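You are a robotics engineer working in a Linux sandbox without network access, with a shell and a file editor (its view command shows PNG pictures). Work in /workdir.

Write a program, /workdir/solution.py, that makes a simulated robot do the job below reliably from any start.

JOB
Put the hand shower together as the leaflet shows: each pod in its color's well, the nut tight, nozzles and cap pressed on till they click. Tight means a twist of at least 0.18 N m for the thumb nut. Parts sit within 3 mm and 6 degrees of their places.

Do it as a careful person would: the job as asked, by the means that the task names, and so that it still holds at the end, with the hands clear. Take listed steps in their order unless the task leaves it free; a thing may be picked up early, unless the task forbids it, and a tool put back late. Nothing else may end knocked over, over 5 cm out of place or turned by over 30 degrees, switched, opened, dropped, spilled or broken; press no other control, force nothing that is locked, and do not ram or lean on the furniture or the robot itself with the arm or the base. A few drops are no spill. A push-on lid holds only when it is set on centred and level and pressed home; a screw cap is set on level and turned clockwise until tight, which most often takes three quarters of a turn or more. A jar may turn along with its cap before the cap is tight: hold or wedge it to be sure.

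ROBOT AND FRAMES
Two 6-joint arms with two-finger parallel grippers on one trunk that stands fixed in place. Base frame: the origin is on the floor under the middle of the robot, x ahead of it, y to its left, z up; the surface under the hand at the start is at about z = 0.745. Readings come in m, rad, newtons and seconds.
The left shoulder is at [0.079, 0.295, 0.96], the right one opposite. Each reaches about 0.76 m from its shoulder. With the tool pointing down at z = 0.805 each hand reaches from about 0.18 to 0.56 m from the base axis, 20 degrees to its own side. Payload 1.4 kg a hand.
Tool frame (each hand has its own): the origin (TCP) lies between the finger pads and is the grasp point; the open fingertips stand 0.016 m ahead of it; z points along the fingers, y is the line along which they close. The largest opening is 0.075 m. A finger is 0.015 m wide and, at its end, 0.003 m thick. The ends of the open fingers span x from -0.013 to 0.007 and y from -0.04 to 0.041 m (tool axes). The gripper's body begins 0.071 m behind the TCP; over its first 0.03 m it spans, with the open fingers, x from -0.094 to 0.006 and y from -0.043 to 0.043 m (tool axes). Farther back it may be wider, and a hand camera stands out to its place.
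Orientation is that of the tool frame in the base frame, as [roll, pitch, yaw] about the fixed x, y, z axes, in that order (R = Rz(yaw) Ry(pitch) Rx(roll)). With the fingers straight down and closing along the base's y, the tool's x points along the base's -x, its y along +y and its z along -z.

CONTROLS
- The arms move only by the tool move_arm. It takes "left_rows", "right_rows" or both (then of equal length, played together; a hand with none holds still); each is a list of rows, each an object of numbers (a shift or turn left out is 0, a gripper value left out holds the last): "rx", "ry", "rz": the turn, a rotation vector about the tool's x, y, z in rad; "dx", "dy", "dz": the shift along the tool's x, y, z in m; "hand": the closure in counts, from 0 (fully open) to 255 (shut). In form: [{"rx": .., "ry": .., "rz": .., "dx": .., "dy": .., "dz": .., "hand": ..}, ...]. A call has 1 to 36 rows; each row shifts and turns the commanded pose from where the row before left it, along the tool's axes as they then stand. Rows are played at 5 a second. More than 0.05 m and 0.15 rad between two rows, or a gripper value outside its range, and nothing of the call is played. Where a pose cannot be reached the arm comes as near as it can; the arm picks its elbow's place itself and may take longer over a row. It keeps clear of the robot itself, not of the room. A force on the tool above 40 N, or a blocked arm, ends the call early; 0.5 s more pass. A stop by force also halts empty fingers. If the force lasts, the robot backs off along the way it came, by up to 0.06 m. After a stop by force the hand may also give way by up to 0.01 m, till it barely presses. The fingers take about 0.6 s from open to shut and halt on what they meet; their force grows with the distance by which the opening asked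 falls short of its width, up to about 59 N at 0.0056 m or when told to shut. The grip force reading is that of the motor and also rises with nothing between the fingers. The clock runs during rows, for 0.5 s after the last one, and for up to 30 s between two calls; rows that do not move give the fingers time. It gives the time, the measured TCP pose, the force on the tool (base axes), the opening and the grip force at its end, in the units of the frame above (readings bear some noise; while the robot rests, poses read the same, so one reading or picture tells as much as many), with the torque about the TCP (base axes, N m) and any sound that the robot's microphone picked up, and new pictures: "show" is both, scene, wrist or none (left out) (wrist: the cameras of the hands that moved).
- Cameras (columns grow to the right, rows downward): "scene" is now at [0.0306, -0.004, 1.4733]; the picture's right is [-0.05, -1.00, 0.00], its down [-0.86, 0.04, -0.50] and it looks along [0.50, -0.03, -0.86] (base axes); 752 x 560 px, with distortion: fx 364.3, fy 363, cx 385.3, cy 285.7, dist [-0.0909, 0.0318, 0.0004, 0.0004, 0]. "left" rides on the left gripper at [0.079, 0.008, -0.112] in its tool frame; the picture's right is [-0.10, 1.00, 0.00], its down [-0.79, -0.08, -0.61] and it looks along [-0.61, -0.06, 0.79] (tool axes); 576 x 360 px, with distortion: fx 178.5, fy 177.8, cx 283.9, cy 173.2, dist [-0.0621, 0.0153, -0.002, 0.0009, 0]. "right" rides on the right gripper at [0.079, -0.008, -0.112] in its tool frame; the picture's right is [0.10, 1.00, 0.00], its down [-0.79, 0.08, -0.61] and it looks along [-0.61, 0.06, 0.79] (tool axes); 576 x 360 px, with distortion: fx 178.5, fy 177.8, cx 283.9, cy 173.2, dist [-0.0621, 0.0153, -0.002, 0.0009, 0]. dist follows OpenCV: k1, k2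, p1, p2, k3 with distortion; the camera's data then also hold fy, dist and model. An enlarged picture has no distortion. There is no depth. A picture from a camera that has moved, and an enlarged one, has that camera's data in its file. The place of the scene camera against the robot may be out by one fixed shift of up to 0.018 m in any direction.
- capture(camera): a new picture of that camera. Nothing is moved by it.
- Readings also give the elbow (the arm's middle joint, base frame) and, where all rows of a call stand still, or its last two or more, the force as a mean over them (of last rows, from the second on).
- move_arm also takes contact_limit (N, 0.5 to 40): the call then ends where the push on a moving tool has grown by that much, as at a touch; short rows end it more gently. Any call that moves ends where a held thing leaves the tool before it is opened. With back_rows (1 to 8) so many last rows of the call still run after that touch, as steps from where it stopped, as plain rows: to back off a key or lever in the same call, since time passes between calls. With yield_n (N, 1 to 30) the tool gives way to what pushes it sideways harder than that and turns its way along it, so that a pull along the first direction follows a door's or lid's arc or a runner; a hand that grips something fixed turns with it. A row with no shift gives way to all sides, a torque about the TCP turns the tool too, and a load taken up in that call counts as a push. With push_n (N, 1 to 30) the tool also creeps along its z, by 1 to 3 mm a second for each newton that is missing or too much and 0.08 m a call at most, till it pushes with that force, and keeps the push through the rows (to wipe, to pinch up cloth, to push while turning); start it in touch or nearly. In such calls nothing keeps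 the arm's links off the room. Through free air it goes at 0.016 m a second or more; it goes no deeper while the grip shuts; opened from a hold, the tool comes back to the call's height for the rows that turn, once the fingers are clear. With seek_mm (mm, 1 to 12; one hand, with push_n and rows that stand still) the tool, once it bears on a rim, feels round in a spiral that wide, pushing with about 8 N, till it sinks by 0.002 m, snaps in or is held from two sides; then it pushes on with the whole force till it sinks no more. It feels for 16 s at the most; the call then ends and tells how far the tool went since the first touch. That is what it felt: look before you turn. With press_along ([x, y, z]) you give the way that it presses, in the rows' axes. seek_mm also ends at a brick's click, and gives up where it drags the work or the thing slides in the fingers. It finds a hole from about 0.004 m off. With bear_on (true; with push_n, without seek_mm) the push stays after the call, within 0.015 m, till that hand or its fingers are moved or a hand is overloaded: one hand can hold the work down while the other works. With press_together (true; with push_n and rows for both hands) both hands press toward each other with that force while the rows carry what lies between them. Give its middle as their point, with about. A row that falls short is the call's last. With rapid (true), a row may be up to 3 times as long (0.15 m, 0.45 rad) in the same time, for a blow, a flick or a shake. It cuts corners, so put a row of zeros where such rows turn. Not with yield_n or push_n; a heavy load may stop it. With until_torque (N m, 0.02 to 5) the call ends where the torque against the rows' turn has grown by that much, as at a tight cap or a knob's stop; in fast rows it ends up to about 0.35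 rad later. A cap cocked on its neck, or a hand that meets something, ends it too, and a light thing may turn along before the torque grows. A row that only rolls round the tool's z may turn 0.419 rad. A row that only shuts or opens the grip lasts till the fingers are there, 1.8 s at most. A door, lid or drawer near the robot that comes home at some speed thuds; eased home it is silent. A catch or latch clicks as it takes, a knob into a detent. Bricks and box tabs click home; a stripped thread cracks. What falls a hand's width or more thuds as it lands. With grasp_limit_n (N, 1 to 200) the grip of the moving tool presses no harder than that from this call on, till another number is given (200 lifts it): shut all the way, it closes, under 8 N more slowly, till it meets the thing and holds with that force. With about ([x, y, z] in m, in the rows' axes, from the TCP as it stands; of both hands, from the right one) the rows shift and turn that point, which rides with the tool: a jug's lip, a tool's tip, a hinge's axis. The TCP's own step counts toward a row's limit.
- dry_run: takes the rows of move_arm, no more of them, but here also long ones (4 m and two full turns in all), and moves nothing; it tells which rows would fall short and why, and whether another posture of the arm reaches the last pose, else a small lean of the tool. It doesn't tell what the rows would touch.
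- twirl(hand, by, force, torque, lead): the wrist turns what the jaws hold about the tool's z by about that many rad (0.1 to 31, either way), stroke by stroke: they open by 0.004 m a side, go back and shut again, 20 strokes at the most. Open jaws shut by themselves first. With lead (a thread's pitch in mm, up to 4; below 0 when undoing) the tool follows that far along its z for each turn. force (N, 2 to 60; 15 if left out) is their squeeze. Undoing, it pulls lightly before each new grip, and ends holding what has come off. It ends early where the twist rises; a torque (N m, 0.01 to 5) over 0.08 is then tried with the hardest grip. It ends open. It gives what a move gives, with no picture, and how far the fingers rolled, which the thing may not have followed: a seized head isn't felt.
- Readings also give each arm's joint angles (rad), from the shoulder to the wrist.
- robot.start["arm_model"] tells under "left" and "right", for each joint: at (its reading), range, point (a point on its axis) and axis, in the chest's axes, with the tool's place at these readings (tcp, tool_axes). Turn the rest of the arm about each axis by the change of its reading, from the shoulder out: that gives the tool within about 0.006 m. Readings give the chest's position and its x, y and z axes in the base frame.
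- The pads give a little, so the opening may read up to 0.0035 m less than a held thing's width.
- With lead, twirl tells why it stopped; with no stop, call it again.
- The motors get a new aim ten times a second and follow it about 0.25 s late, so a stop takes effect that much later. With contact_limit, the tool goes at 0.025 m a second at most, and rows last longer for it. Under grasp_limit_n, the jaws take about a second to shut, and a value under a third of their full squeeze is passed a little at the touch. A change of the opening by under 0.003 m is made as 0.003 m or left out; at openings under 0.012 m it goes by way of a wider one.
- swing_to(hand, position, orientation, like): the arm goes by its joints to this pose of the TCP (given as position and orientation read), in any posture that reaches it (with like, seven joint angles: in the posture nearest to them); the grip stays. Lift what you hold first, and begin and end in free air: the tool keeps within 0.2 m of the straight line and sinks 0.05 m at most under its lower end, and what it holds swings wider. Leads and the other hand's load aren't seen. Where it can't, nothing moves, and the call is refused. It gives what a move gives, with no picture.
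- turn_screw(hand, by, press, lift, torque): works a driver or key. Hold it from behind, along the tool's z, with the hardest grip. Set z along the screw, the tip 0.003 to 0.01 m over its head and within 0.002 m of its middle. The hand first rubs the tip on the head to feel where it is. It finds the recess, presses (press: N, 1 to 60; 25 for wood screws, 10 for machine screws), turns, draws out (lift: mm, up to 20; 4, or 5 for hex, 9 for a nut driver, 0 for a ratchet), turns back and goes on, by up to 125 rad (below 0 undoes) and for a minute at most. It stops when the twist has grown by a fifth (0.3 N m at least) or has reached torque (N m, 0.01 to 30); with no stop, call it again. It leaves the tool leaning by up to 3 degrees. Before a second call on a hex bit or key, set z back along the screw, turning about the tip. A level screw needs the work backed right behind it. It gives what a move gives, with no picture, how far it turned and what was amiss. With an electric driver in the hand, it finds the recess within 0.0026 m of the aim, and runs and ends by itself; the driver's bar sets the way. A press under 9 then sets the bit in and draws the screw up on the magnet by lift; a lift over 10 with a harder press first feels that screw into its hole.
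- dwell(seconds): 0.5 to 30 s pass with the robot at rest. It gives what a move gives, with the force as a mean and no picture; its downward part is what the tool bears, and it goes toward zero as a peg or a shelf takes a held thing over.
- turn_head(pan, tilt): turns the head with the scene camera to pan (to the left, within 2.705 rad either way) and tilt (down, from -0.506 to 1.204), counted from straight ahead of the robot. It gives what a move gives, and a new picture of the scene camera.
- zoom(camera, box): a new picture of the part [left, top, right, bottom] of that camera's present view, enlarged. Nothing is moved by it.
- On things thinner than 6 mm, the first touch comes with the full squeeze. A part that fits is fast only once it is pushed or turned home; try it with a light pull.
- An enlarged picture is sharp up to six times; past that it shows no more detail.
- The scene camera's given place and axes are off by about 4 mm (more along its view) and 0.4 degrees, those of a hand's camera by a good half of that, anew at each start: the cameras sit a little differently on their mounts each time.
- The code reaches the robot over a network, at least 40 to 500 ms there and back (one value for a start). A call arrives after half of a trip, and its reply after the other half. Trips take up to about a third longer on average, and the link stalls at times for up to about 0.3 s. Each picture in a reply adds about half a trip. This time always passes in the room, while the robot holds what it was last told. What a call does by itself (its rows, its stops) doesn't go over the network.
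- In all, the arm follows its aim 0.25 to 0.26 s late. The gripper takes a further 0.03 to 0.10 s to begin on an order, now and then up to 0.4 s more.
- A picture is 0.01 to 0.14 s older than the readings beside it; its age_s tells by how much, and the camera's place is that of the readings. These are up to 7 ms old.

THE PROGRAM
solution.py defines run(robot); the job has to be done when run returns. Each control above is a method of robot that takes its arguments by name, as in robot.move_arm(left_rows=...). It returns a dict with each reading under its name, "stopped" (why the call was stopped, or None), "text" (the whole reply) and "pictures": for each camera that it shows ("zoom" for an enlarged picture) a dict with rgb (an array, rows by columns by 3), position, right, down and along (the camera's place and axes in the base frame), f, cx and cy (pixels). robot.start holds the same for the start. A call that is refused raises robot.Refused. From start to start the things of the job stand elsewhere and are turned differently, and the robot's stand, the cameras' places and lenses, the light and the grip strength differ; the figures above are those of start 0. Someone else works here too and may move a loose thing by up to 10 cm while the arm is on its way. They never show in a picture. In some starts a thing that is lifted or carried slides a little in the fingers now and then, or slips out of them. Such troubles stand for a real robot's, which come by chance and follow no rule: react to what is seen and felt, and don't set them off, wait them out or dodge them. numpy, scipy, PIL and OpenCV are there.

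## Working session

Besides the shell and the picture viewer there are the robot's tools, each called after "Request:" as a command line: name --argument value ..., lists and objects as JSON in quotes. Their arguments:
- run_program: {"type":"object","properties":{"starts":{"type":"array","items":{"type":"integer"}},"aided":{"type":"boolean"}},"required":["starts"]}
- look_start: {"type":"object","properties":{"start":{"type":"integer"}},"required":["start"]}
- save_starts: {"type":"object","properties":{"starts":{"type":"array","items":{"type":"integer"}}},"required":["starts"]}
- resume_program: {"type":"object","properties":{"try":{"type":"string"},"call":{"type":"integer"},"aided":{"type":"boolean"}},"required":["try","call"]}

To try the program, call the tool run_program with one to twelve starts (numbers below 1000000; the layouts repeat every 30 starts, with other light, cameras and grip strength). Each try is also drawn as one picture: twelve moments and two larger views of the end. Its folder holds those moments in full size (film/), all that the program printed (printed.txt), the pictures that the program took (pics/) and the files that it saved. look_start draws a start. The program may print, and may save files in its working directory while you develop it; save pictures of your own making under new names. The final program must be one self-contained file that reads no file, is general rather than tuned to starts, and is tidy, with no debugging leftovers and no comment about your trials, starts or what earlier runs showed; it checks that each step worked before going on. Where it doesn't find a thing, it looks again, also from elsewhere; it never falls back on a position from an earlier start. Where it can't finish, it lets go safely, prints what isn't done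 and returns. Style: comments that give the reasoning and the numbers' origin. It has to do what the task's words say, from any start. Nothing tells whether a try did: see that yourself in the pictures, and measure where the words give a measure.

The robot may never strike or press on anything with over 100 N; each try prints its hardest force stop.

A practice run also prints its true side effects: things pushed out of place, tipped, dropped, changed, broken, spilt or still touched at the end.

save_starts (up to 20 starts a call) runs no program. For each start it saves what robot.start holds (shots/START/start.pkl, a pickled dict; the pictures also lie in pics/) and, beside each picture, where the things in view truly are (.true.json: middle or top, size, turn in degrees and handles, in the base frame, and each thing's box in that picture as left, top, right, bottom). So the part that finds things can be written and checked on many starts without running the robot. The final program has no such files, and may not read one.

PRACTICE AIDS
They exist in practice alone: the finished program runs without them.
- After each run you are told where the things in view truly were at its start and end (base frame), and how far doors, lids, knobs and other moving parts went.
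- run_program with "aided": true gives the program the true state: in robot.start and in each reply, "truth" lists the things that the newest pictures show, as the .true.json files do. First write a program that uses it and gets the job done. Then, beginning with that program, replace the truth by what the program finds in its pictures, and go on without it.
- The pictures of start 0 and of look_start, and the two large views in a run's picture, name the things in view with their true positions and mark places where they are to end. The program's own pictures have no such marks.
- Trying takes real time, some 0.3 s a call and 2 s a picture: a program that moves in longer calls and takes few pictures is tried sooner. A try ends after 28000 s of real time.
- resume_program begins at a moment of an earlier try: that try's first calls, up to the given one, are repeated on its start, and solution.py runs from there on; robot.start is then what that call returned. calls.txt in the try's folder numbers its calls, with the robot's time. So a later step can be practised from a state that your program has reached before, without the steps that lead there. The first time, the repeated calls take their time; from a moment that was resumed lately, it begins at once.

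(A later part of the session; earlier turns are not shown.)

```bash
cd /workdir && cat parts/30_vision.py parts/35_overview.py
```

```text
# ---------------------------------------------------------------- fitting shapes to pictures

@dataclass
class Match:
    """Result of a fit: the unknowns, their covariance, and the share of edges that were found."""
    x: np.ndarray
    cov: np.ndarray
    quality: float
    pose: np.ndarray     # of the shape, in the camera's frame


class Lens:
    """A camera's place (as given) and its projection."""

    def __init__(self, data):
        axes = np.c_[data['right'], data['down'], data['along']]
        self.pose = frame(data['position'], Rotation.from_matrix(axes).as_matrix())
        self.focal = np.array([data['f'], data.get('fy', data['f'])])
        self.centre = np.array([data['cx'], data['cy']])
        self.bend = np.array(data.get('dist', np.zeros(5)))[:2]
        self.size = np.array(data['rgb'].shape[1::-1])

    def project(self, points):
        """Pixels of points given in the camera's frame."""
        flat = points[..., :2] / np.maximum(points[..., 2:], 0.01)
        spread = np.minimum((flat * flat).sum(-1, keepdims=True), 4)
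        return self.centre + flat * self.focal * (1 + spread * (self.bend[0] + self.bend[1] * spread))

    def inside(self, pixels, border=3):
        return ((pixels > border) & (pixels < self.size - 1 - border)).all(-1)

    def box(self, points):
        """Zoom box round points (camera frame): the picture's shape, six times at the most."""
        pixels = self.project(points)
        low, high = pixels.min(0), pixels.max(0)
        size = self.size * np.clip(((high - low) / self.size).max(), 1 / 6, 0.98)
        corner = np.clip((low + high - size) / 2, 0, self.size - size)
        return [float(value) for value in (*corner, *(corner + size))]


class Picture(Lens):
    """A picture with its edge maps."""

    def __init__(self, data):
        super().__init__(data)
        self.rgb = np.asarray(data['rgb'], np.float32)
        smooth = cv2.GaussianBlur(self.rgb, (0, 0), 1.0)
        self.slopes = [cv2.Sobel(smooth, cv2.CV_32F, 1 - axis, axis, scale=1 / 8) for axis in (0, 1)]
        xx, yy, xy = ((self.slopes[a] * self.slopes[b]).sum(2) for a, b in ((0, 0), (1, 1), (0, 1)))
        # Most pixels show flat surfaces, so the typical slope measures the grain.
        self.faint = max(1.5, 2.2 * float(np.sqrt(np.percentile(xx + yy, 40))))
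        # Edge direction as a doubled angle; its length saturates at 1 for clear edges.
        self.grain = np.dstack([xx - yy, 2 * xy]) / (xx + yy + (1.5 * self.faint) ** 2)[..., None]

    @staticmethod
    def sample(image, pixels):
        pixels = pixels.astype(np.float32).reshape(len(pixels), -1, 2)
        return cv2.remap(image, pixels[..., 0], pixels[..., 1], cv2.INTER_LINEAR,
                         borderMode=cv2.BORDER_REPLICATE)

    def tint(self, pose, radii, height):
        """The typical colour on level circles (mm) round a pose given in the camera's frame."""
        circle = ray(np.arange(24) * np.pi / 12).T
        points = np.array([(*radius * point, height) for radius in radii for point in circle]) * MM
        return np.median(self.sample(self.rgb, self.project(apply(pose, points)))[:, 0], axis=0) + 5

    def busyness(self, pose, radius, height):
        """The share of a level disc (mm) that is covered with clear edges."""
        spiral = np.arange(0.5, 300)
        points = np.c_[(radius * np.sqrt(spiral / 300) * ray(2.4 * spiral)).T, np.full(300, height)] * MM
        pixels = self.project(apply(pose, points))
        slopes = np.dstack([self.sample(slope, pixels) for slope in self.slopes])
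        return np.mean(np.linalg.norm(slopes, axis=2) > 3 * self.faint)

    def trace(self, pose, points, directions):
        """Pixels of edge points and the edges' normals in the picture."""
        pixels = self.project(apply(pose, points))
        tangent = self.project(apply(pose, points + 0.1 * MM * directions)) - pixels
        tangent /= np.linalg.norm(tangent, axis=1, keepdims=True) + 1e-12
        return pixels, np.c_[tangent[:, 1], -tangent[:, 0]]

    def shifts(self, pixels, normals, reach, blind, count):
        """The shifts of up to `reach` pixels under which most edges line up, with their scores."""
        doubled = np.c_[normals[:, 0] ** 2 - normals[:, 1] ** 2, 2 * normals[:, 0] * normals[:, 1]]
        cells = np.round(pixels).astype(int)
        low, high = cells.min(0), cells.max(0) + 1
        template = np.zeros((high[1] - low[1], high[0] - low[0], 2), np.float32)
        np.add.at(template, (cells[:, 1] - low[1], cells[:, 0] - low[0]), doubled / len(cells))
        first, last = np.maximum(low - reach, 0), np.minimum(high + reach, self.size)
        part = np.s_[first[1]:last[1], first[0]:last[0]]
        border = np.c_[first - low + reach, high + reach - last]
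        window = np.pad(self.grain[part] * (1 - blind[part][..., None]), (*border[::-1], (0, 0)))
        score = cv2.GaussianBlur(cv2.matchTemplate(window, template, cv2.TM_CCORR), (0, 0), 1.0)
        rows, columns = np.nonzero(score >= cv2.dilate(score, np.ones((7, 7))))
        best = np.argsort(-score[rows, columns])[:count]
        return [(score[rows[i], columns[i]], np.array([columns[i], rows[i]]) - reach) for i in best]

    def nearest_edges(self, pixels, normals, reach):
        """Offset along each normal to the likeliest edge within `reach`, and its clearness (0..1)."""
        steps = np.arange(-reach - 0.5, reach + 0.6, 0.5)
        line = pixels[:, None] + steps[:, None] * normals[:, None]
        across, down = (self.sample(slope, line) for slope in self.slopes)
        nx, ny = normals[:, 0, None, None], normals[:, 1, None, None]
        slope = np.linalg.norm(across * nx + down * ny, axis=2)
        askew = np.linalg.norm(across * ny - down * nx, axis=2)
        clear = slope ** 2 / (slope ** 2 + 3 * askew ** 2 + self.faint ** 2)
        peak = (slope[:, 1:-1] >= slope[:, :-2]) & (slope[:, 1:-1] > slope[:, 2:])
        merit = peak * (clear * slope ** 0.25 * np.exp(-(steps / reach) ** 2))[:, 1:-1]
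        row, best = np.arange(len(pixels)), merit.argmax(1) + 1
        before, top, after = slope[row, best - 1], slope[row, best], slope[row, best + 1]
        between = 0.25 * (before - after) / np.minimum(before - 2 * top + after, -1e-6)
        return steps[best] + between.clip(-0.5, 0.5), clear[row, best] * (merit.max(1) > 0)

    def fit(self, shape, pose_of, cov, hidden=None, blind=None, starts=3, hops=()):
        """Fit a shape to the picture.

        pose_of(x) is the shape's pose in the camera's frame for the unknowns x, which are
        expected near 0 with covariance `cov`. hidden(pose, points) tells which edge points other
        things cover; `blind` marks pixels whose edges belong to other things. The fit is begun
        from the best `starts` places of a coarse search, and again at `hops` from its result.
        """
        prior = np.linalg.inv(cov)
        sigma = np.sqrt(np.diag(cov))
        blind = np.zeros(self.size[::-1], np.float32) if blind is None else blind

        def edges(x, border=3):
            pose = pose_of(x)
            points, directions = shape.edges(inverse(pose)[:3, 3])
            pixels, normals = self.trace(pose, points, directions)
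            keep = self.inside(pixels, border)
            if hidden is not None:
                keep &= ~hidden(pose, points)
            return points[keep], pixels[keep], normals[keep]

        def motion(x, points):
            """How the pixels move with each unknown: points x 2 x unknowns."""
            here = self.project(apply(pose_of(x), points))
            return np.dstack([self.project(apply(pose_of(x + step), points)) - here
                              for step in np.diag(sigma * 0.01)]) / (sigma * 0.01)

        def refine(x):
            for reach in (5, 3.5, 2.5, 2):
                points, pixels, normals = edges(x)
                if len(points) < 12:
                    return Match(x, cov, 0.0, pose_of(x))
                offset, clear = self.nearest_edges(pixels, normals, reach)
                usable = self.sample(blind, pixels + offset[:, None] * normals)[:, 0] < 0.5
                rates = np.einsum('pk,pku->pu', normals, motion(x, points))
                step = np.zeros(len(x))
                for _ in range(4):
                    miss = offset - rates @ step
                    # Neighbouring edge points err alike, so each counts as if good to 1.3 px only.
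                    weight = usable * clear / (1 + (miss / (0.35 * reach)) ** 2) ** 2 / 1.3 ** 2
                    normal = prior + (rates.T * weight) @ rates
                    step = np.linalg.solve(normal, (rates.T * weight) @ offset - prior @ x)
                x = x + step
            found = (usable * clear * np.exp(-(miss / 1.2) ** 2)).sum()
            return Match(x, np.linalg.inv(normal), found / max(usable.sum(), 12), pose_of(x))

        def merit(match):
            return match.quality - 0.003 * match.x @ prior @ match.x

        zero = np.zeros(len(cov))
        points, pixels, normals = edges(zero)
        if len(points) < 12:
            return Match(zero, cov, 0.0, pose_of(zero))
        # Coarse search: over shifts in the picture, at several distances from the camera.
        middle = points.mean(0, keepdims=True)
        moves = motion(zero, middle)[0]
        depth = np.array([norm(apply(pose_of(step), middle)) - norm(apply(pose_of(zero), middle))
                          for step in np.diag(sigma * 0.01)]) / (sigma * 0.01)
        view = np.vstack([moves, depth])
        spread = view @ cov @ view.T
        gain = cov @ view.T @ np.linalg.inv(spread)
        reach = int(np.clip(3.5 * np.sqrt(np.linalg.eigvalsh(spread[:2, :2]).max()), 4, 130))
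        depth_step = 3.0 * norm(apply(pose_of(zero), middle)) / np.ptp(pixels, axis=0).max() * 1.5
        layers = int(min(12, round(2.5 * np.sqrt(spread[2, 2]) / depth_step)))
        guesses = []
        for distance in depth_step * np.arange(-layers, layers + 1):
            _, pixels, normals = edges(gain @ (0, 0, distance))
            if len(pixels) >= 12:
                for score, shift in self.shifts(pixels, normals, reach, blind, starts):
                    guess = gain @ (*shift, distance)
                    guesses.append((score - 0.004 * guess @ prior @ guess, guess))
        guesses.sort(key=lambda item: -item[0])
        best = max((refine(guess) for _, guess in guesses[:starts]), key=merit)
        return max([best] + [refine(best.x + hop) for hop in hops], key=merit)


# ---------------------------------------------------------------- finding things on the table

class Overview(Picture):
    """Pictures taken from one place, redrawn as if the camera looked straight down.

    A pixel is a millimetre of the table, and level circles are round wherever they lie.
    """
    NEAR_RIGHT, FAR_LEFT = np.array([0.15, -0.7]), np.array([0.95, 0.7])     # beyond all reach

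    def __init__(self, shots, correction=np.eye(4)):
        lenses = [Lens(shot) for shot in shots]
        self.eye = (correction @ lenses[0].pose)[:3, 3]
        rows, columns = np.round((self.FAR_LEFT - self.NEAR_RIGHT) / MM).astype(int)
        ground = self.place(np.dstack(np.meshgrid(np.arange(columns), np.arange(rows))))
        ground = np.dstack([ground, np.full((rows, columns), TABLE)])
        rgb, cover = np.zeros((rows, columns, 3), np.float32), np.zeros((rows, columns, 1), np.float32)
        for shot, lens in zip(shots, lenses):
            pixels = lens.project(apply(inverse(correction @ lens.pose), ground)).astype(np.float32)
            weight = np.minimum(pixels, lens.size - 1 - pixels).min(2, keepdims=True).clip(0, 10)
            rgb += weight * cv2.remap(shot['rgb'], pixels, None, cv2.INTER_LINEAR)
            cover += weight
        cy, cx = (self.FAR_LEFT - self.eye[:2]) / MM
        super().__init__(dict(rgb=rgb / np.maximum(cover, 1e-6), position=self.eye, cx=cx, cy=cy,
                              right=(0, -1, 0), down=(-1, 0, 0), along=(0, 0, -1),
                              f=(self.eye[2] - TABLE) / MM))

    def place(self, pixels):
        """The places (x, y) on the table that these pixels show."""
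        return self.FAR_LEFT - np.asarray(pixels)[..., ::-1] * MM

    def rounds(self, shape, count):
        """The places where a shape's widest circles are likeliest to lie."""
        score = 0
        for _, _, radius, height in shape.circles[shape.circles[:, 2] > 0.9 * shape.rim()[0]]:
            # What is above the table seems larger, and farther from the spot under the camera.
            scale = 1 / (1 - height * MM / (self.eye[2] - TABLE))
            x, y = np.meshgrid(*[np.arange(-int(scale * radius) - 4, int(scale * radius) + 5)] * 2)
            band = np.exp(-((np.hypot(x, y) - scale * radius) / (1 + radius / 50)) ** 2)
            doubled = ray(2 * np.arctan2(y, x)) * band / band.sum()
            seen = sum(cv2.filter2D(self.grain[..., i], -1, doubled[i]) for i in (0, 1))
            score += cv2.warpAffine(seen, np.c_[np.eye(2) / scale, self.centre * (1 - 1 / scale)],
                                    tuple(self.size))
        rows, columns = np.nonzero((score >= cv2.dilate(score, np.ones((13, 13)))) & (score > 0.15))
        best = np.argsort(-score[rows, columns])[:count]
        return self.place(np.c_[columns[best], rows[best]])

    def best_yaw(self, part):
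        """The yaw at which most of the picture's edges run along a part's."""
        edges = part.shape.edges(UP)

        def agreement(yaw):
            pixels, normals = self.trace(inverse(self.pose) @ standing(part.xy, yaw), *edges)
            return self.nearest_edges(pixels, normals, 2)[1].sum()

        return max(np.arange(0, 360 / part.kind.symmetry, 2.5) * DEG, key=agreement)

    def has_colour(self, part):
        """Whether a part's top has its kind's colour; the table beside it takes out the light's."""
        if part.kind.colour is CHROME:
            return True
        pose, (radius, height) = inverse(self.pose) @ standing(part.xy), part.kind.shape.rim()
        seen = (self.tint(pose, (radius / 2, radius - 3, radius - 1.5), height)
                / self.tint(pose, (radius + 16, radius + 22), height / 2))
        due = np.array(part.kind.colour)
        vivid = norm(due / due.mean() - 1)
        # Glare pales a colour by up to a half. Brightness varies more; it only tells greys apart.
        return (norm(seen / seen.mean() - due / due.mean()) < 0.15 + 0.5 * vivid
                and (vivid > 0.1 or np.log(seen.mean()) / np.log(due.mean()) > 0.3))

    def rate(self, part, doubt):
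        """Fit a part: corrects its place, and gives the share of its edges that are found."""
        def pose_of(x):
            # The camera's height is not exact either: things seem nearer or farther than they are.
            farther = x[3] * (np.r_[part.xy, TABLE] - self.eye)
            return inverse(self.pose) @ shifted(part.corrected(x), farther)

        match = self.fit(part.shape, pose_of, np.diag([doubt, doubt, 4 * DEG, 0.012]) ** 2, starts=1)
        part.xy, part.yaw = part.xy + match.x[:2], part.yaw + match.x[2]
        return match.quality * self.has_colour(part)

    def candidates(self, kind, shape):
        """Places at which the picture has a kind's round outline and colour, as upright parts."""
        for xy in self.rounds(shape, 8 if kind.radius > 20 else 40):
            part = Part(kind, xy, shape=shape)
            if self.has_colour(part):
                if kind.symmetry:
                    part.yaw = self.best_yaw(part)
                yield part

    def find(self, kinds, body_shape):
        """The body and parts of these kinds; of two that claim one place the better fit wins."""
        wanted, found = [SHOWER, *kinds], []

        def is_new(part):
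            return part.kind in wanted and all(norm(part.xy - other.xy) / MM > other.kind.radius + 4
                                               for other in found)

        def accept(claims, least):
            # Large parts go first, because small circles are found on them too.
            for quality, part in sorted(claims, key=lambda claim: (claim[1].kind.radius < 20, -claim[0])):
                if quality > least and is_new(part):
                    wanted.remove(part.kind)
                    found.append(part)

        candidates = [part for kind in dict.fromkeys(wanted)
                      for part in self.candidates(kind, body_shape if kind is SHOWER else kind.shape)]
        claims = [(self.rate(part, 1.5 * MM), part) for part in candidates]
        accept([claim for claim in claims if not claim[1].kind.rests], 0.36)
        accept(claims, 0.55)
        # What is still missing may have fallen over.
        accept([(self.rate(stance, 3 * MM), stance) for part in candidates if is_new(part)
                for stance in part.stances()], 0.36)
        return found

    def ground(self, parts):
        """A map of the distance to the table's edge, and tubes for the unknown things on it."""
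        def disc(radius):
            return cv2.getStructuringElement(cv2.MORPH_ELLIPSE, (2 * radius + 1,) * 2)

        # Bare table is smooth: soft shadows and grain stay under 2 % from pixel to pixel.
        sharp, soft = (cv2.GaussianBlur(self.rgb, (0, 0), blur) + 20 for blur in (1.2, 3))
        rough = (np.abs(sharp / soft - 1).max(2) > 0.02).astype(np.uint8)
        count, patch = cv2.connectedComponents(1 - cv2.dilate(rough, disc(3)))
        places = self.place(np.dstack(np.meshgrid(*map(np.arange, self.size))))
        ahead = (np.abs(places - (0.48, 0)) < (0.1, 0.3)).all(2)
        table = np.bincount(patch[ahead], minlength=count) > 3000
        table[0] = False
        bare = cv2.dilate(table[patch].astype(np.uint8), disc(6))
        top = cv2.fillConvexPoly(np.zeros_like(bare), cv2.convexHull(cv2.findNonZero(bare)), 1)
        unknown = top * (1 - bare)
        for part in parts:
            for x, y, _, radius, height in part.tubes():
                skin = [(*(x, y) + (radius + 12 * MM) * ray(angle), z)
                        for angle in np.arange(12) * np.pi / 6 for z in (TABLE, height)]
                outline = self.project(apply(inverse(self.pose), skin)).astype(np.int32)
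                cv2.fillConvexPoly(unknown, cv2.convexHull(outline), 0)
        depth = cv2.distanceTransform(cv2.morphologyEx(unknown, cv2.MORPH_OPEN, disc(8)), cv2.DIST_L2, 5)
        # Their heights are not seen. They are taken to rise as steeply as the leaflet, to its height.
        cells = np.s_[::16, ::16]
        inside = depth[cells] > 3
        tops = TABLE + np.minimum(0.04 + 2.5 * depth[cells][inside] * MM, 0.27)
        others = np.c_[places[cells][inside], np.tile((0, 10 * MM), (len(tops), 1)), tops]
        return cv2.distanceTransform(top, cv2.DIST_L2, 5) * MM, others

    def well_colours(self, body):
        """The kind of pod that belongs in each of the body's wells."""
        poses = [inverse(self.pose) @ body.pose @ frame((*well * MM, 0)) for well in WELLS]
        seen = np.log([self.tint(pose, (15.8, 16.4), WELL_TOP) for pose in poses])
        return min(itertools.permutations(PODS),
                   key=lambda pods: np.var(seen - np.log([pod.colour for pod in pods]), axis=0).sum())
```

```bash
cd /workdir && cat parts/40_arm.py parts/50_hand.py
```

```text
# ---------------------------------------------------------------- the arms

class Chain:
    """Kinematics of one arm, for many poses at once."""
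    JOINTS = [0, 1, 3, 4, 5, 6]   # the third of the seven readings is no joint

    def __init__(self, start, side):
        model = start['arm_model'][side]
        chest = frame(start['chest position'], np.transpose(start['chest axes']))
        self.at, self.limits, point, axis = (np.array(model[key], float)[self.JOINTS]
                                             for key in ('at', 'range', 'point', 'axis'))
        # The elbow is straight at 0.24 rad; near there a millimetre swings the joints wildly.
        self.limits[2, 0] = 0.45
        self.point = apply(chest, point)
        self.axis = axis @ chest[:3, :3].T / np.linalg.norm(axis, axis=1, keepdims=True)
        axes = Rotation.from_matrix(np.transpose(model['tool_axes'])).as_matrix()
        self.tool = chest @ frame(model['tcp'], axes)
        self.hub = self.point[0, :2]

    def forward(self, q):
        """Tool poses (n x 4 x 4) and Jacobians (n x 6 x 6) for joint angles (n x 6)."""
        q = np.atleast_2d(q)
        steps = np.tile(np.eye(4), (len(q), 6, 1, 1))
        turns = turn(((q - self.at)[..., None] * self.axis).reshape(-1, 3)).reshape(-1, 6, 3, 3)
        steps[..., :3, :3] = turns
        steps[..., :3, 3] = self.point - np.einsum('njab,jb->nja', turns, self.point)
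        for joint in range(1, 6):
            steps[:, joint] = steps[:, joint - 1] @ steps[:, joint]
        axes = np.einsum('njab,jb->nja', steps[..., :3, :3], self.axis)
        points = np.einsum('njab,jb->nja', steps[..., :3, :3], self.point) + steps[..., :3, 3]
        poses = steps[:, 5] @ self.tool
        moves = np.cross(axes, poses[:, None, :3, 3] - points)
        return poses, np.concatenate([moves, axes], 2).transpose(0, 2, 1)

    def solve(self, poses):
        """Joint angles for poses, and the room (rad) to a limit; below 0, how far each falls short."""
        poses = np.reshape(poses, (-1, 4, 4))
        # Begin from the start's posture, elbow up and hand down, swung round toward the pose.
        q = np.tile(self.at, (len(poses), 1))
        out = poses[:, :2, 3] - self.hub
        swing = np.arctan2(out[:, 1], out[:, 0]) - bearing(self.point[3, :2] - self.hub)
        q[:, 0] += wrap(swing) * self.axis[0, 2]
        q[:, 5] = 0
        for steps_left in range(25, -1, -1):
            now, jacobians = self.forward(q)
            miss = np.c_[poses[:, :3, 3] - now[:, :3, 3],
                         turn_vector(poses[:, :3, :3] @ now[:, :3, :3].transpose(0, 2, 1))]
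            if np.abs(miss).max() < 1e-6 or not steps_left:
                break
            across = jacobians.transpose(0, 2, 1)
            step = np.linalg.solve(across @ jacobians + 1e-5 * np.eye(6), across @ miss[..., None])
            step = step[..., 0] / np.maximum(1, np.abs(step).max(1) / 0.5)
            q = np.clip(q + step, *self.limits.T)
        room = np.minimum(q - self.limits[:, 0], self.limits[:, 1] - q).min(1)
        short = np.abs(miss).max(1)
        return q, np.where(short < 1e-4, room, -short)


class Arm:
    """Moves one arm exactly, in spite of its soft joints and their friction.

    A joint rests until its aim is more than its `play` ahead of it, and then trails by that much.
    So every path is sent with each joint's play added in the direction in which it has to turn.
    """
    # Aim minus reading (rad) while a joint turns forward and backward; medians of many moves.
    PLAY = np.array([(5, 22, 8, 13, 11, 12), (-3, -28, -16, -10, -11, -11)]) * 1e-3
    STIFFNESS = np.array([80, 80, 80, 10, 10, 10.0])     # N m / rad; measured by pressing
    SLUGGISH = np.array([0, 0, 0, 0.45, 0.45, 0.45])     # rows by which the soft joints trail the rest

    def __init__(self, robot, side):
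        self.robot, self.side = robot, side
        self.chain = Chain(robot.start, side)
        self.read(robot.start)
        self.aim = self.q.copy()
        self.clicked = False

    def read(self, reply):
        self.reply = reply
        self.width = reply[self.side + '_width']
        self.force = np.array(reply[self.side + '_force'])
        self.twist = reply[self.side + '_wrist_torque'][2]
        self.pose = frame(reply[self.side + '_position'],
                          Rotation.from_euler('xyz', reply[self.side + '_orientation']).as_matrix())
        # The pose reads finer than the joint angles do, so it corrects them.
        q = np.array(reply[self.side + '_joint angles'])[Chain.JOINTS]
        (model,), (self.jacobian,) = self.chain.forward(q)
        miss = np.r_[self.pose[:3, 3] - model[:3, 3],
                     turn_vector(self.pose[:3, :3] @ model[:3, :3].T) / 2]
        self.q = q + np.linalg.lstsq(self.jacobian, miss, rcond=1e-3)[0]

    def rates(self, point):
        """How a point that rides with the tool (tool frame) moves with each joint."""
        lever = self.pose[:3, :3] @ point
        return self.jacobian[:3] + np.cross(self.jacobian[3:].T, lever).T

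    def send(self, aims, rest=0, hand=None, **options):
        """Play joint aims as rows, one each, and then `rest` rows that stand still."""
        poses = self.chain.forward(np.vstack([self.aim, aims]))[0]
        rows = []
        for before, after in zip(poses, poses[1:]):
            step = inverse(before) @ after
            shift, spin = step[:3, 3], turn_vector(step[:3, :3])
            pieces = int(max(norm(shift) / 0.049, norm(spin) / 0.148)) + 1
            for piece in range(pieces):
                along = turn(-spin * piece / pieces) @ shift / pieces
                rows.append(dict(zip(('dx', 'dy', 'dz', 'rx', 'ry', 'rz'),
                                     map(float, (*along, *spin / pieces)))))
        rows += [{} for _ in range(rest)]
        if hand is not None:
            rows[0]['hand'] = hand
        self.aim = np.atleast_2d(aims)[-1].copy()
        for first in range(0, len(rows), 36):
            self.read(self.robot.move_arm(**{self.side + '_rows': rows[first:first + 36]}, **options))
            self.clicked |= any(word in str(self.reply.get('heard')) for word in ('snap', 'click'))
            stopped = self.reply['stopped']
            if stopped:
                self.anchor()
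                raise Stopped(stopped)

    def anchor(self):
        """A stop of either arm changes the robot's aims; a swing on the spot makes one known again."""
        self.aim = self.q
        with contextlib.suppress(self.robot.Refused):
            self.read(self.robot.swing_to(
                hand=self.side, position=self.pose[:3, 3].tolist(), like=self.reply[self.side + '_joint angles'],
                orientation=Rotation.from_matrix(self.pose[:3, :3]).as_euler('xyz').tolist()))

    def leads(self, path):
        """The aims that make the joints follow a path."""
        aims, at, lead = [], self.q, np.clip(self.aim - self.q, *self.PLAY[::-1])
        for q in path:
            turning = np.abs(q - at) > 1e-3
            lead = np.where(turning, np.where(q > at, *self.PLAY), lead)
            at = np.where(turning, q, at)
            aims.append(at + lead)
        speed = np.gradient([self.q, *path, path[-1]], axis=0)[1:-1]
        speed[-1] = 0
        return aims + speed * self.SLUGGISH

    def follow(self, path, settle=True, push=0.0, **options):
        """Follow a path of joint angles, pushing down with `push` (N) if something bears the hand.

        Settling aims at the middle of each joint's play in the end, so that none creeps on.
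        """
        aims = self.leads(path) - push * self.chain.forward(path)[1][:, 2] / self.STIFFNESS
        tail = [aims[-1], aims[-1], path[-1] + self.PLAY.mean(0)] if settle else []
        self.send([*aims, *tail], **options)

    def between(self, start, end, pace=1.0):
        """A path straight through the joints' space that starts and ends softly.

        At pace 1 its fastest row is as long as a row may be.
        """
        first, last = self.chain.forward([start, end])[0]
        length = max(norm(last[:3, 3] - first[:3, 3]) / 0.045,
                     norm(turn_vector(last[:3, :3] @ first[:3, :3].T)) / 0.14)
        count = int(np.pi / 2 * length / pace) + 1
        share = (1 - np.cos(np.arange(1, count + 1) * np.pi / count)) / 2
        return start + share[:, None] * (end - start)

    def reach(self, poses):
        q, room = self.chain.solve(poses)
        if room.min() < -4 * MM:
            raise Trouble(f'the {self.side} arm cannot reach that far')
        return q

    def straight(self, goals, step):
        """A path along straight lines from pose to pose, in rows of about `step`."""
        poses = []
        for start, end in zip([self.pose, *goals], goals):
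            shift = end[:3, 3] - start[:3, 3]
            spin = turn_vector(end[:3, :3] @ start[:3, :3].T)
            count = int(max(norm(shift) / step, norm(spin) / 0.1)) + 1
            poses += [nudged(start, np.r_[shift, spin] * row / count) for row in range(1, count + 1)]
        return self.reach(poses)

    def relax(self):
        """Aim at where the joints are, so that the hand pushes on nothing."""
        self.send([self.q + self.PLAY.mean(0)])


# ---------------------------------------------------------------- a hand and its camera

def backed(poses, rise):
    """Tool poses drawn back along the fingers until they are `rise` higher."""
    along = poses[..., :3, 2]
    return shifted(poses, along * rise / along[..., 2:])


class Hand(Arm):
    """An arm with its gripper and camera.

    The tool truly lies some millimetres and degrees from where it is read, and the scene camera,
    which gives the parts' places, has errors of its own. All of that is kept as the hand's error,
    and is estimated from how standing things look to the hand's camera.
    """
    TIP = np.array([1, 0, 15.5]) * MM    # between the fingertips, in the tool frame
    PADS = frame((1 * MM, 0, 10 * MM))   # where the pads bear on a part
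    WIDEST = 75 * MM
    FOUND, SURE = 0.3, 0.42              # shares of a shape's edges that make a fit credible

    def __init__(self, robot, side):
        super().__init__(robot, side)
        self.lens = Lens(robot.start['pictures'][side])
        self.mount = self.given_mount = inverse(self.pose) @ self.lens.pose
        self.calibrated = False
        self.error = np.zeros(6)         # shift; turn about the arm's cross and long axes and about z
        self.doubt = np.diag([12 * MM, 12 * MM, 5 * MM, 3 * DEG, 3 * DEG, 3 * DEG]) ** 2
        self.looked_from, self.looked_under = self.q, self.force
        self.held = None
        self.grip = np.eye(4)            # pose of the held part in the tool frame

    def truly(self, pose, error):
        out = ray(bearing(pose[:2, 3] - self.chain.hub))
        spin = np.r_[error[3] * np.array([-out[1], out[0]]) + error[4] * out, error[5]]
        # The turn arises in the wrist, 0.2 m up the tool; the shift is that of an upright tool.
        return nudged(pose, np.r_[error[:3] + np.cross(spin, 0.2 * (pose[:3, 2] + UP)), spin])

    @property
    def hub(self):
        return self.chain.hub + self.error[:2]

    @property
    def true(self):
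        return self.truly(self.pose, self.error)

    def asked(self, poses):
        """What the readings have to say for the tool to be truly at these poses."""
        poses = np.reshape(poses, (-1, 4, 4))
        rough = [self.truly(pose, -self.error) for pose in poses]
        return np.array([pose @ inverse(self.truly(pose, self.error)) for pose in rough]) @ poses

    @property
    def carried(self):
        """Pose of the held part."""
        return self.true @ self.grip

    def skin(self, opening):
        """Points over the hand and what it holds, in the tool frame."""
        points = Fingers(opening).skin(self.mount)
        return np.vstack([points, apply(self.grip, self.held.shape.skin())]) if self.held else points

    # -- moving

    def move(self, *goals, step=8 * MM, **options):
        """Go to true poses, one after the other, along straight lines."""
        self.follow(self.straight(self.asked(goals), step), **options)

    def can_reach(self, poses):
        return self.chain.solve(self.asked(poses))[1] > 0.03

    def raised(self, pose, rise):
        """A true pose lifted, and drawn in as far as the shorter reach up there demands."""
        inward = np.r_[ray(bearing(self.hub - pose[:2, 3])), 0]
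        poses = [shifted(pose, UP * rise + inward * pull) for pull in np.arange(0, 0.2, 0.01)]
        return poses[np.argmax(self.can_reach(poses))]

    def lift(self, rise):
        self.move(self.raised(self.true, rise), step=12 * MM)

    def descend(self, above, goal, misses):
        """Come down to a pose, aiming off by the `misses` of earlier tries, and add this one's.

        A short correction would drown in the joints' friction, so each try comes from `above`.
        """
        bias = sum((miss / (count + 1.5) for count, miss in enumerate(misses)), np.zeros(3))
        self.move(above, shifted(goal, bias.clip(-4 * MM, 4 * MM)), step=7 * MM)
        misses.append(goal[:3, 3] - self.true[:3, 3])

    def wrist_turn(self, shift, point, roll=0.0):
        """The turn of the wrist's joints that shifts a point of the tool along the table."""
        rates = self.rates(point)[:2]
        return np.r_[0, 0, 0, np.linalg.solve(rates[:, 3:5], shift - roll * rates[:, 5]), roll]

    def inch(self, shift, point):
        """Shift a point that rides with the tool along the table, to about half a millimetre.

        The big joints stick and then jump by millimetres, so the two wrist joints do it alone.
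        A dying shake leaves them in the middle of their play.
        """
        middle = self.q + self.wrist_turn(shift, point) + self.PLAY.mean(0)
        shake = np.linspace(32e-3, 7e-3, 11) * (-1) ** np.arange(11)
        self.send([*middle + np.outer(shake, (0, 0, 0, 1, 1, 0)), middle], rest=1)

    def drift(self, point):
        """How far a point of the tool moves along the table for each unit that a dip lowers it."""
        rate = self.rates(point)[:, 1]
        return rate[:2] / -rate[2]

    def dip(self, depth, point):
        """Lower a point by the shoulder alone: however it sticks, the point keeps to a known line."""
        aim = self.aim.copy()
        aim[1] = max(aim[1], self.q[1] + self.PLAY[0, 1]) + depth / -self.rates(point)[2, 1]
        self.send(np.linspace(self.aim, aim, 6)[1:], rest=2)

    def stir(self, shift, point, radius, wiggle=0.0):
        """Work a part that rests on a rim toward its hole, which seems to be `shift` away.

        The wrist's aim spirals round that place. Friction lets the part trail the aim as on a
        leash, so it is first drawn to the middle and then swept round it. Meanwhile it is rolled
        to and fro by `wiggle`.
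        """
        middle = self.aim + self.wrist_turn(shift, point)
        self.send([middle + self.wrist_turn(radius * (0.5 + row / 40) * ray(row * np.pi / 4), point,
                                            wiggle * np.sin(row * np.pi / 5))
                   for row in range(21)] + [middle], rest=1)

    def press(self, force):
        """Push straight down with `force` (N): each joint is aimed beyond where it is by its load."""
        bend = self.jacobian[2] * -force / self.STIFFNESS
        half = np.ptp(self.PLAY, axis=0) / 2
        aim = self.q + bend + self.PLAY.mean(0) + half * np.tanh(bend / half)
        self.send(np.linspace(self.aim, aim, 4)[1:], rest=2)

    def open(self, opening):
        counts = int(np.clip(round(255 * (1 - opening / self.WIDEST)), 0, 255))
        self.send([self.aim], hand=counts, grasp_limit_n=200)

    def shut(self):
        # Enough to press a nozzle home by friction, which takes 14 N.
        self.send([self.aim], hand=255, grasp_limit_n=40)

    def spans(self, kind):
        """Whether the opening is that of a kind of part; the pads give by up to 3.5 mm."""
        return abs(self.width / MM - kind.width) < 5

    # -- seeing

    def mistrust(self, aside, up, angle):
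        self.doubt = self.doubt + np.diag([aside, aside, up, angle, angle, angle]) ** 2

    def look(self, points):
        """An enlarged picture round some points (base frame)."""
        # The errors change with posture and load, and a little with every move (the gears' backlash).
        moved = min(1.0, norm((self.q - self.looked_from)[1:5]))
        load = abs(self.force[2] - self.looked_under[2])
        self.mistrust((0.2 + 5 * moved) * MM, (0.3 + 3.5 * moved + 0.4 * load) * MM,
                      (0.05 + 0.7 * moved + 0.04 * load) * DEG)
        self.looked_from, self.looked_under = self.q, self.force
        box = self.lens.box(apply(inverse(self.true @ self.mount), points))
        picture = Picture(self.robot.zoom(camera=self.side, box=box)['pictures']['zoom'])
        self.pose = picture.pose @ inverse(self.given_mount)
        return picture

    def calibrate(self):
        """Find how the camera sits on its mount from how it sees the open fingers."""
        self.open(self.WIDEST)
        outline = Fingers(self.width).outline()
        picture = self.look(apply(self.true, outline.lines.reshape(-1, 3) * MM * (1, 1.1, 1)))
        match = picture.fit(outline, lambda x: inverse(nudged(self.mount, x)),
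                            np.diag([2.5 * MM] * 3 + [0.25 * DEG] * 3) ** 2)
        if match.quality > self.FOUND:
            self.mount, self.calibrated = nudged(self.mount, match.x), True

    def screens(self, picture, with_held):
        """What the fingers and the held part hide: as a test for edge points and as a mask."""
        solids = [(Fingers(self.width), np.eye(4))]
        if with_held and self.held:
            solids.append((self.held.shape, self.grip))

        def hidden(pose, points):
            covered = np.zeros(len(points), bool)
            for solid, place in solids:
                from_camera = inverse(place) @ self.mount
                covered |= solid.hides(from_camera[:3, 3], apply(from_camera @ pose, points))
            return covered

        columns, rows = np.meshgrid(*(np.arange(1.5, size, 4) for size in picture.size))
        rays = (np.c_[columns.ravel(), rows.ravel()] - picture.centre) / picture.focal
        mask = hidden(np.eye(4), 0.5 * np.c_[rays, np.ones(len(rays))]).reshape(rows.shape)
        mask = cv2.dilate(mask.astype(np.float32), np.ones((3, 3)))
        return hidden, cv2.resize(mask, tuple(picture.size))

    def match(self, picture, part, screens):
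        """Fit a part on the table; the unknowns are its place and yaw, and this hand's errors."""
        cov = np.zeros((9, 9))
        cov[:3, :3] = np.diag([part.doubt, part.doubt, (6 if part.tilt else 3) * DEG]) ** 2
        cov[3:, 3:] = self.doubt

        def pose_of(x):
            return inverse(self.truly(self.pose, self.error + x[3:]) @ self.mount) @ part.corrected(x)

        # Work on the body can turn it by several degrees, which the coarse search does not cover.
        hops = np.outer((-10, -5, 5, 10), np.eye(9)[2]) * DEG if part.kind.symmetry else ()
        return picture.fit(part.shape, pose_of, cov, *screens, hops=hops)

    def measure(self, picture, part):
        """Correct a part's place and this hand's errors from a picture; tells if it was found."""
        match = self.match(picture, part, self.screens(picture, with_held=True))
        if match.quality < self.FOUND:
            return False
        part.xy, part.yaw, part.doubt = part.xy + match.x[:2], part.yaw + match.x[2], 1.5 * MM
        self.error, self.doubt = self.error + match.x[3:], match.cov[3:, 3:]
        return True

    def recognise(self, picture, part):
        """Find which way up a small part lies; tells whether that is news."""
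        kind, screens = part.kind, self.screens(picture, with_held=False)
        match, stance = self.match(picture, part, screens), part
        if match.quality < 0.7:
            rival, other = max(((self.match(picture, other, screens), other) for other in part.stances()),
                               key=lambda found: found[0].quality)
            if rival.quality > max(self.SURE, match.quality + 0.1):
                match, stance = rival, other
        tilt, yaw = stance.tilt, stance.yaw
        eye = inverse(match.pose)[:3, 3]
        end, height = ('top', kind.shape.rim()[1]) if eye[2] > 0 else ('foot', 0)
        if kind.pattern and match.quality > self.SURE and abs(eye[2] - height * MM) > 0.25 * norm(eye):
            # Edges cover a third or more of a patterned end, and under a tenth of a plain one.
            if (picture.busyness(match.pose, 10, height) > 0.17) != (end == kind.pattern):
                tilt, yaw = 180 - tilt, yaw + np.pi
        news = tilt != part.tilt or tilt % 180 and abs(wrap(yaw - part.yaw)) > 20 * DEG
        part.tilt, part.yaw = tilt, yaw
        return bool(news)

    def feel(self, picture, doubt):
        """Fit the held part: corrects how it sits in the fingers. Tells if it was found."""
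        screens = self.screens(picture, with_held=False)

        def search(doubt, swivel=0.0):
            # The pads centre the part and square it; it can slide and swivel between them.
            def grip(x):
                return nudged(self.PADS, x + (0, 0, 0, 0, swivel, 0)) @ inverse(self.PADS) @ self.grip

            cov = np.diag([doubt, 0.3 * doubt, doubt, 3 * doubt, 20 * doubt, 10 * doubt]) ** 2
            match = picture.fit(self.held.shape, lambda x: inverse(self.mount) @ grip(x), cov, *screens)
            return match.quality, grip(match.x)

        quality, grip = search(doubt)
        if quality < self.SURE:
            wide = max((search(4 * MM, swivel * DEG) for swivel in range(-60, 61, 12)),
                       key=lambda found: found[0])
            if wide[0] > max(self.SURE, quality + 0.1):
                quality, grip = wide
        if quality > self.FOUND:
            self.grip = grip
        return quality > self.FOUND

    def inspect(self, picture, body, seat, rest):
        """Fit a part in its seat among the `rest`: its rise and turn there, or None if it is not seen."""
        to_camera = inverse(self.true @ self.mount)
        to_body = inverse(to_camera @ body.pose)
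        behind_fingers, blind = self.screens(picture, with_held=False)

        def hidden(pose, points):
            return behind_fingers(pose, points) | rest.hides(to_body[:3, 3], apply(to_body @ pose, points))

        match = picture.fit(seat.kind.shape,
                            lambda x: to_camera @ nudged(seat.pose(body), np.r_[x[:3], 0, 0, x[3]]),
                            np.diag([0.4 * MM, 0.4 * MM, 3 * MM, 3 * DEG]) ** 2, hidden, blind)
        return match.x[2:] if match.quality > self.FOUND else None
```

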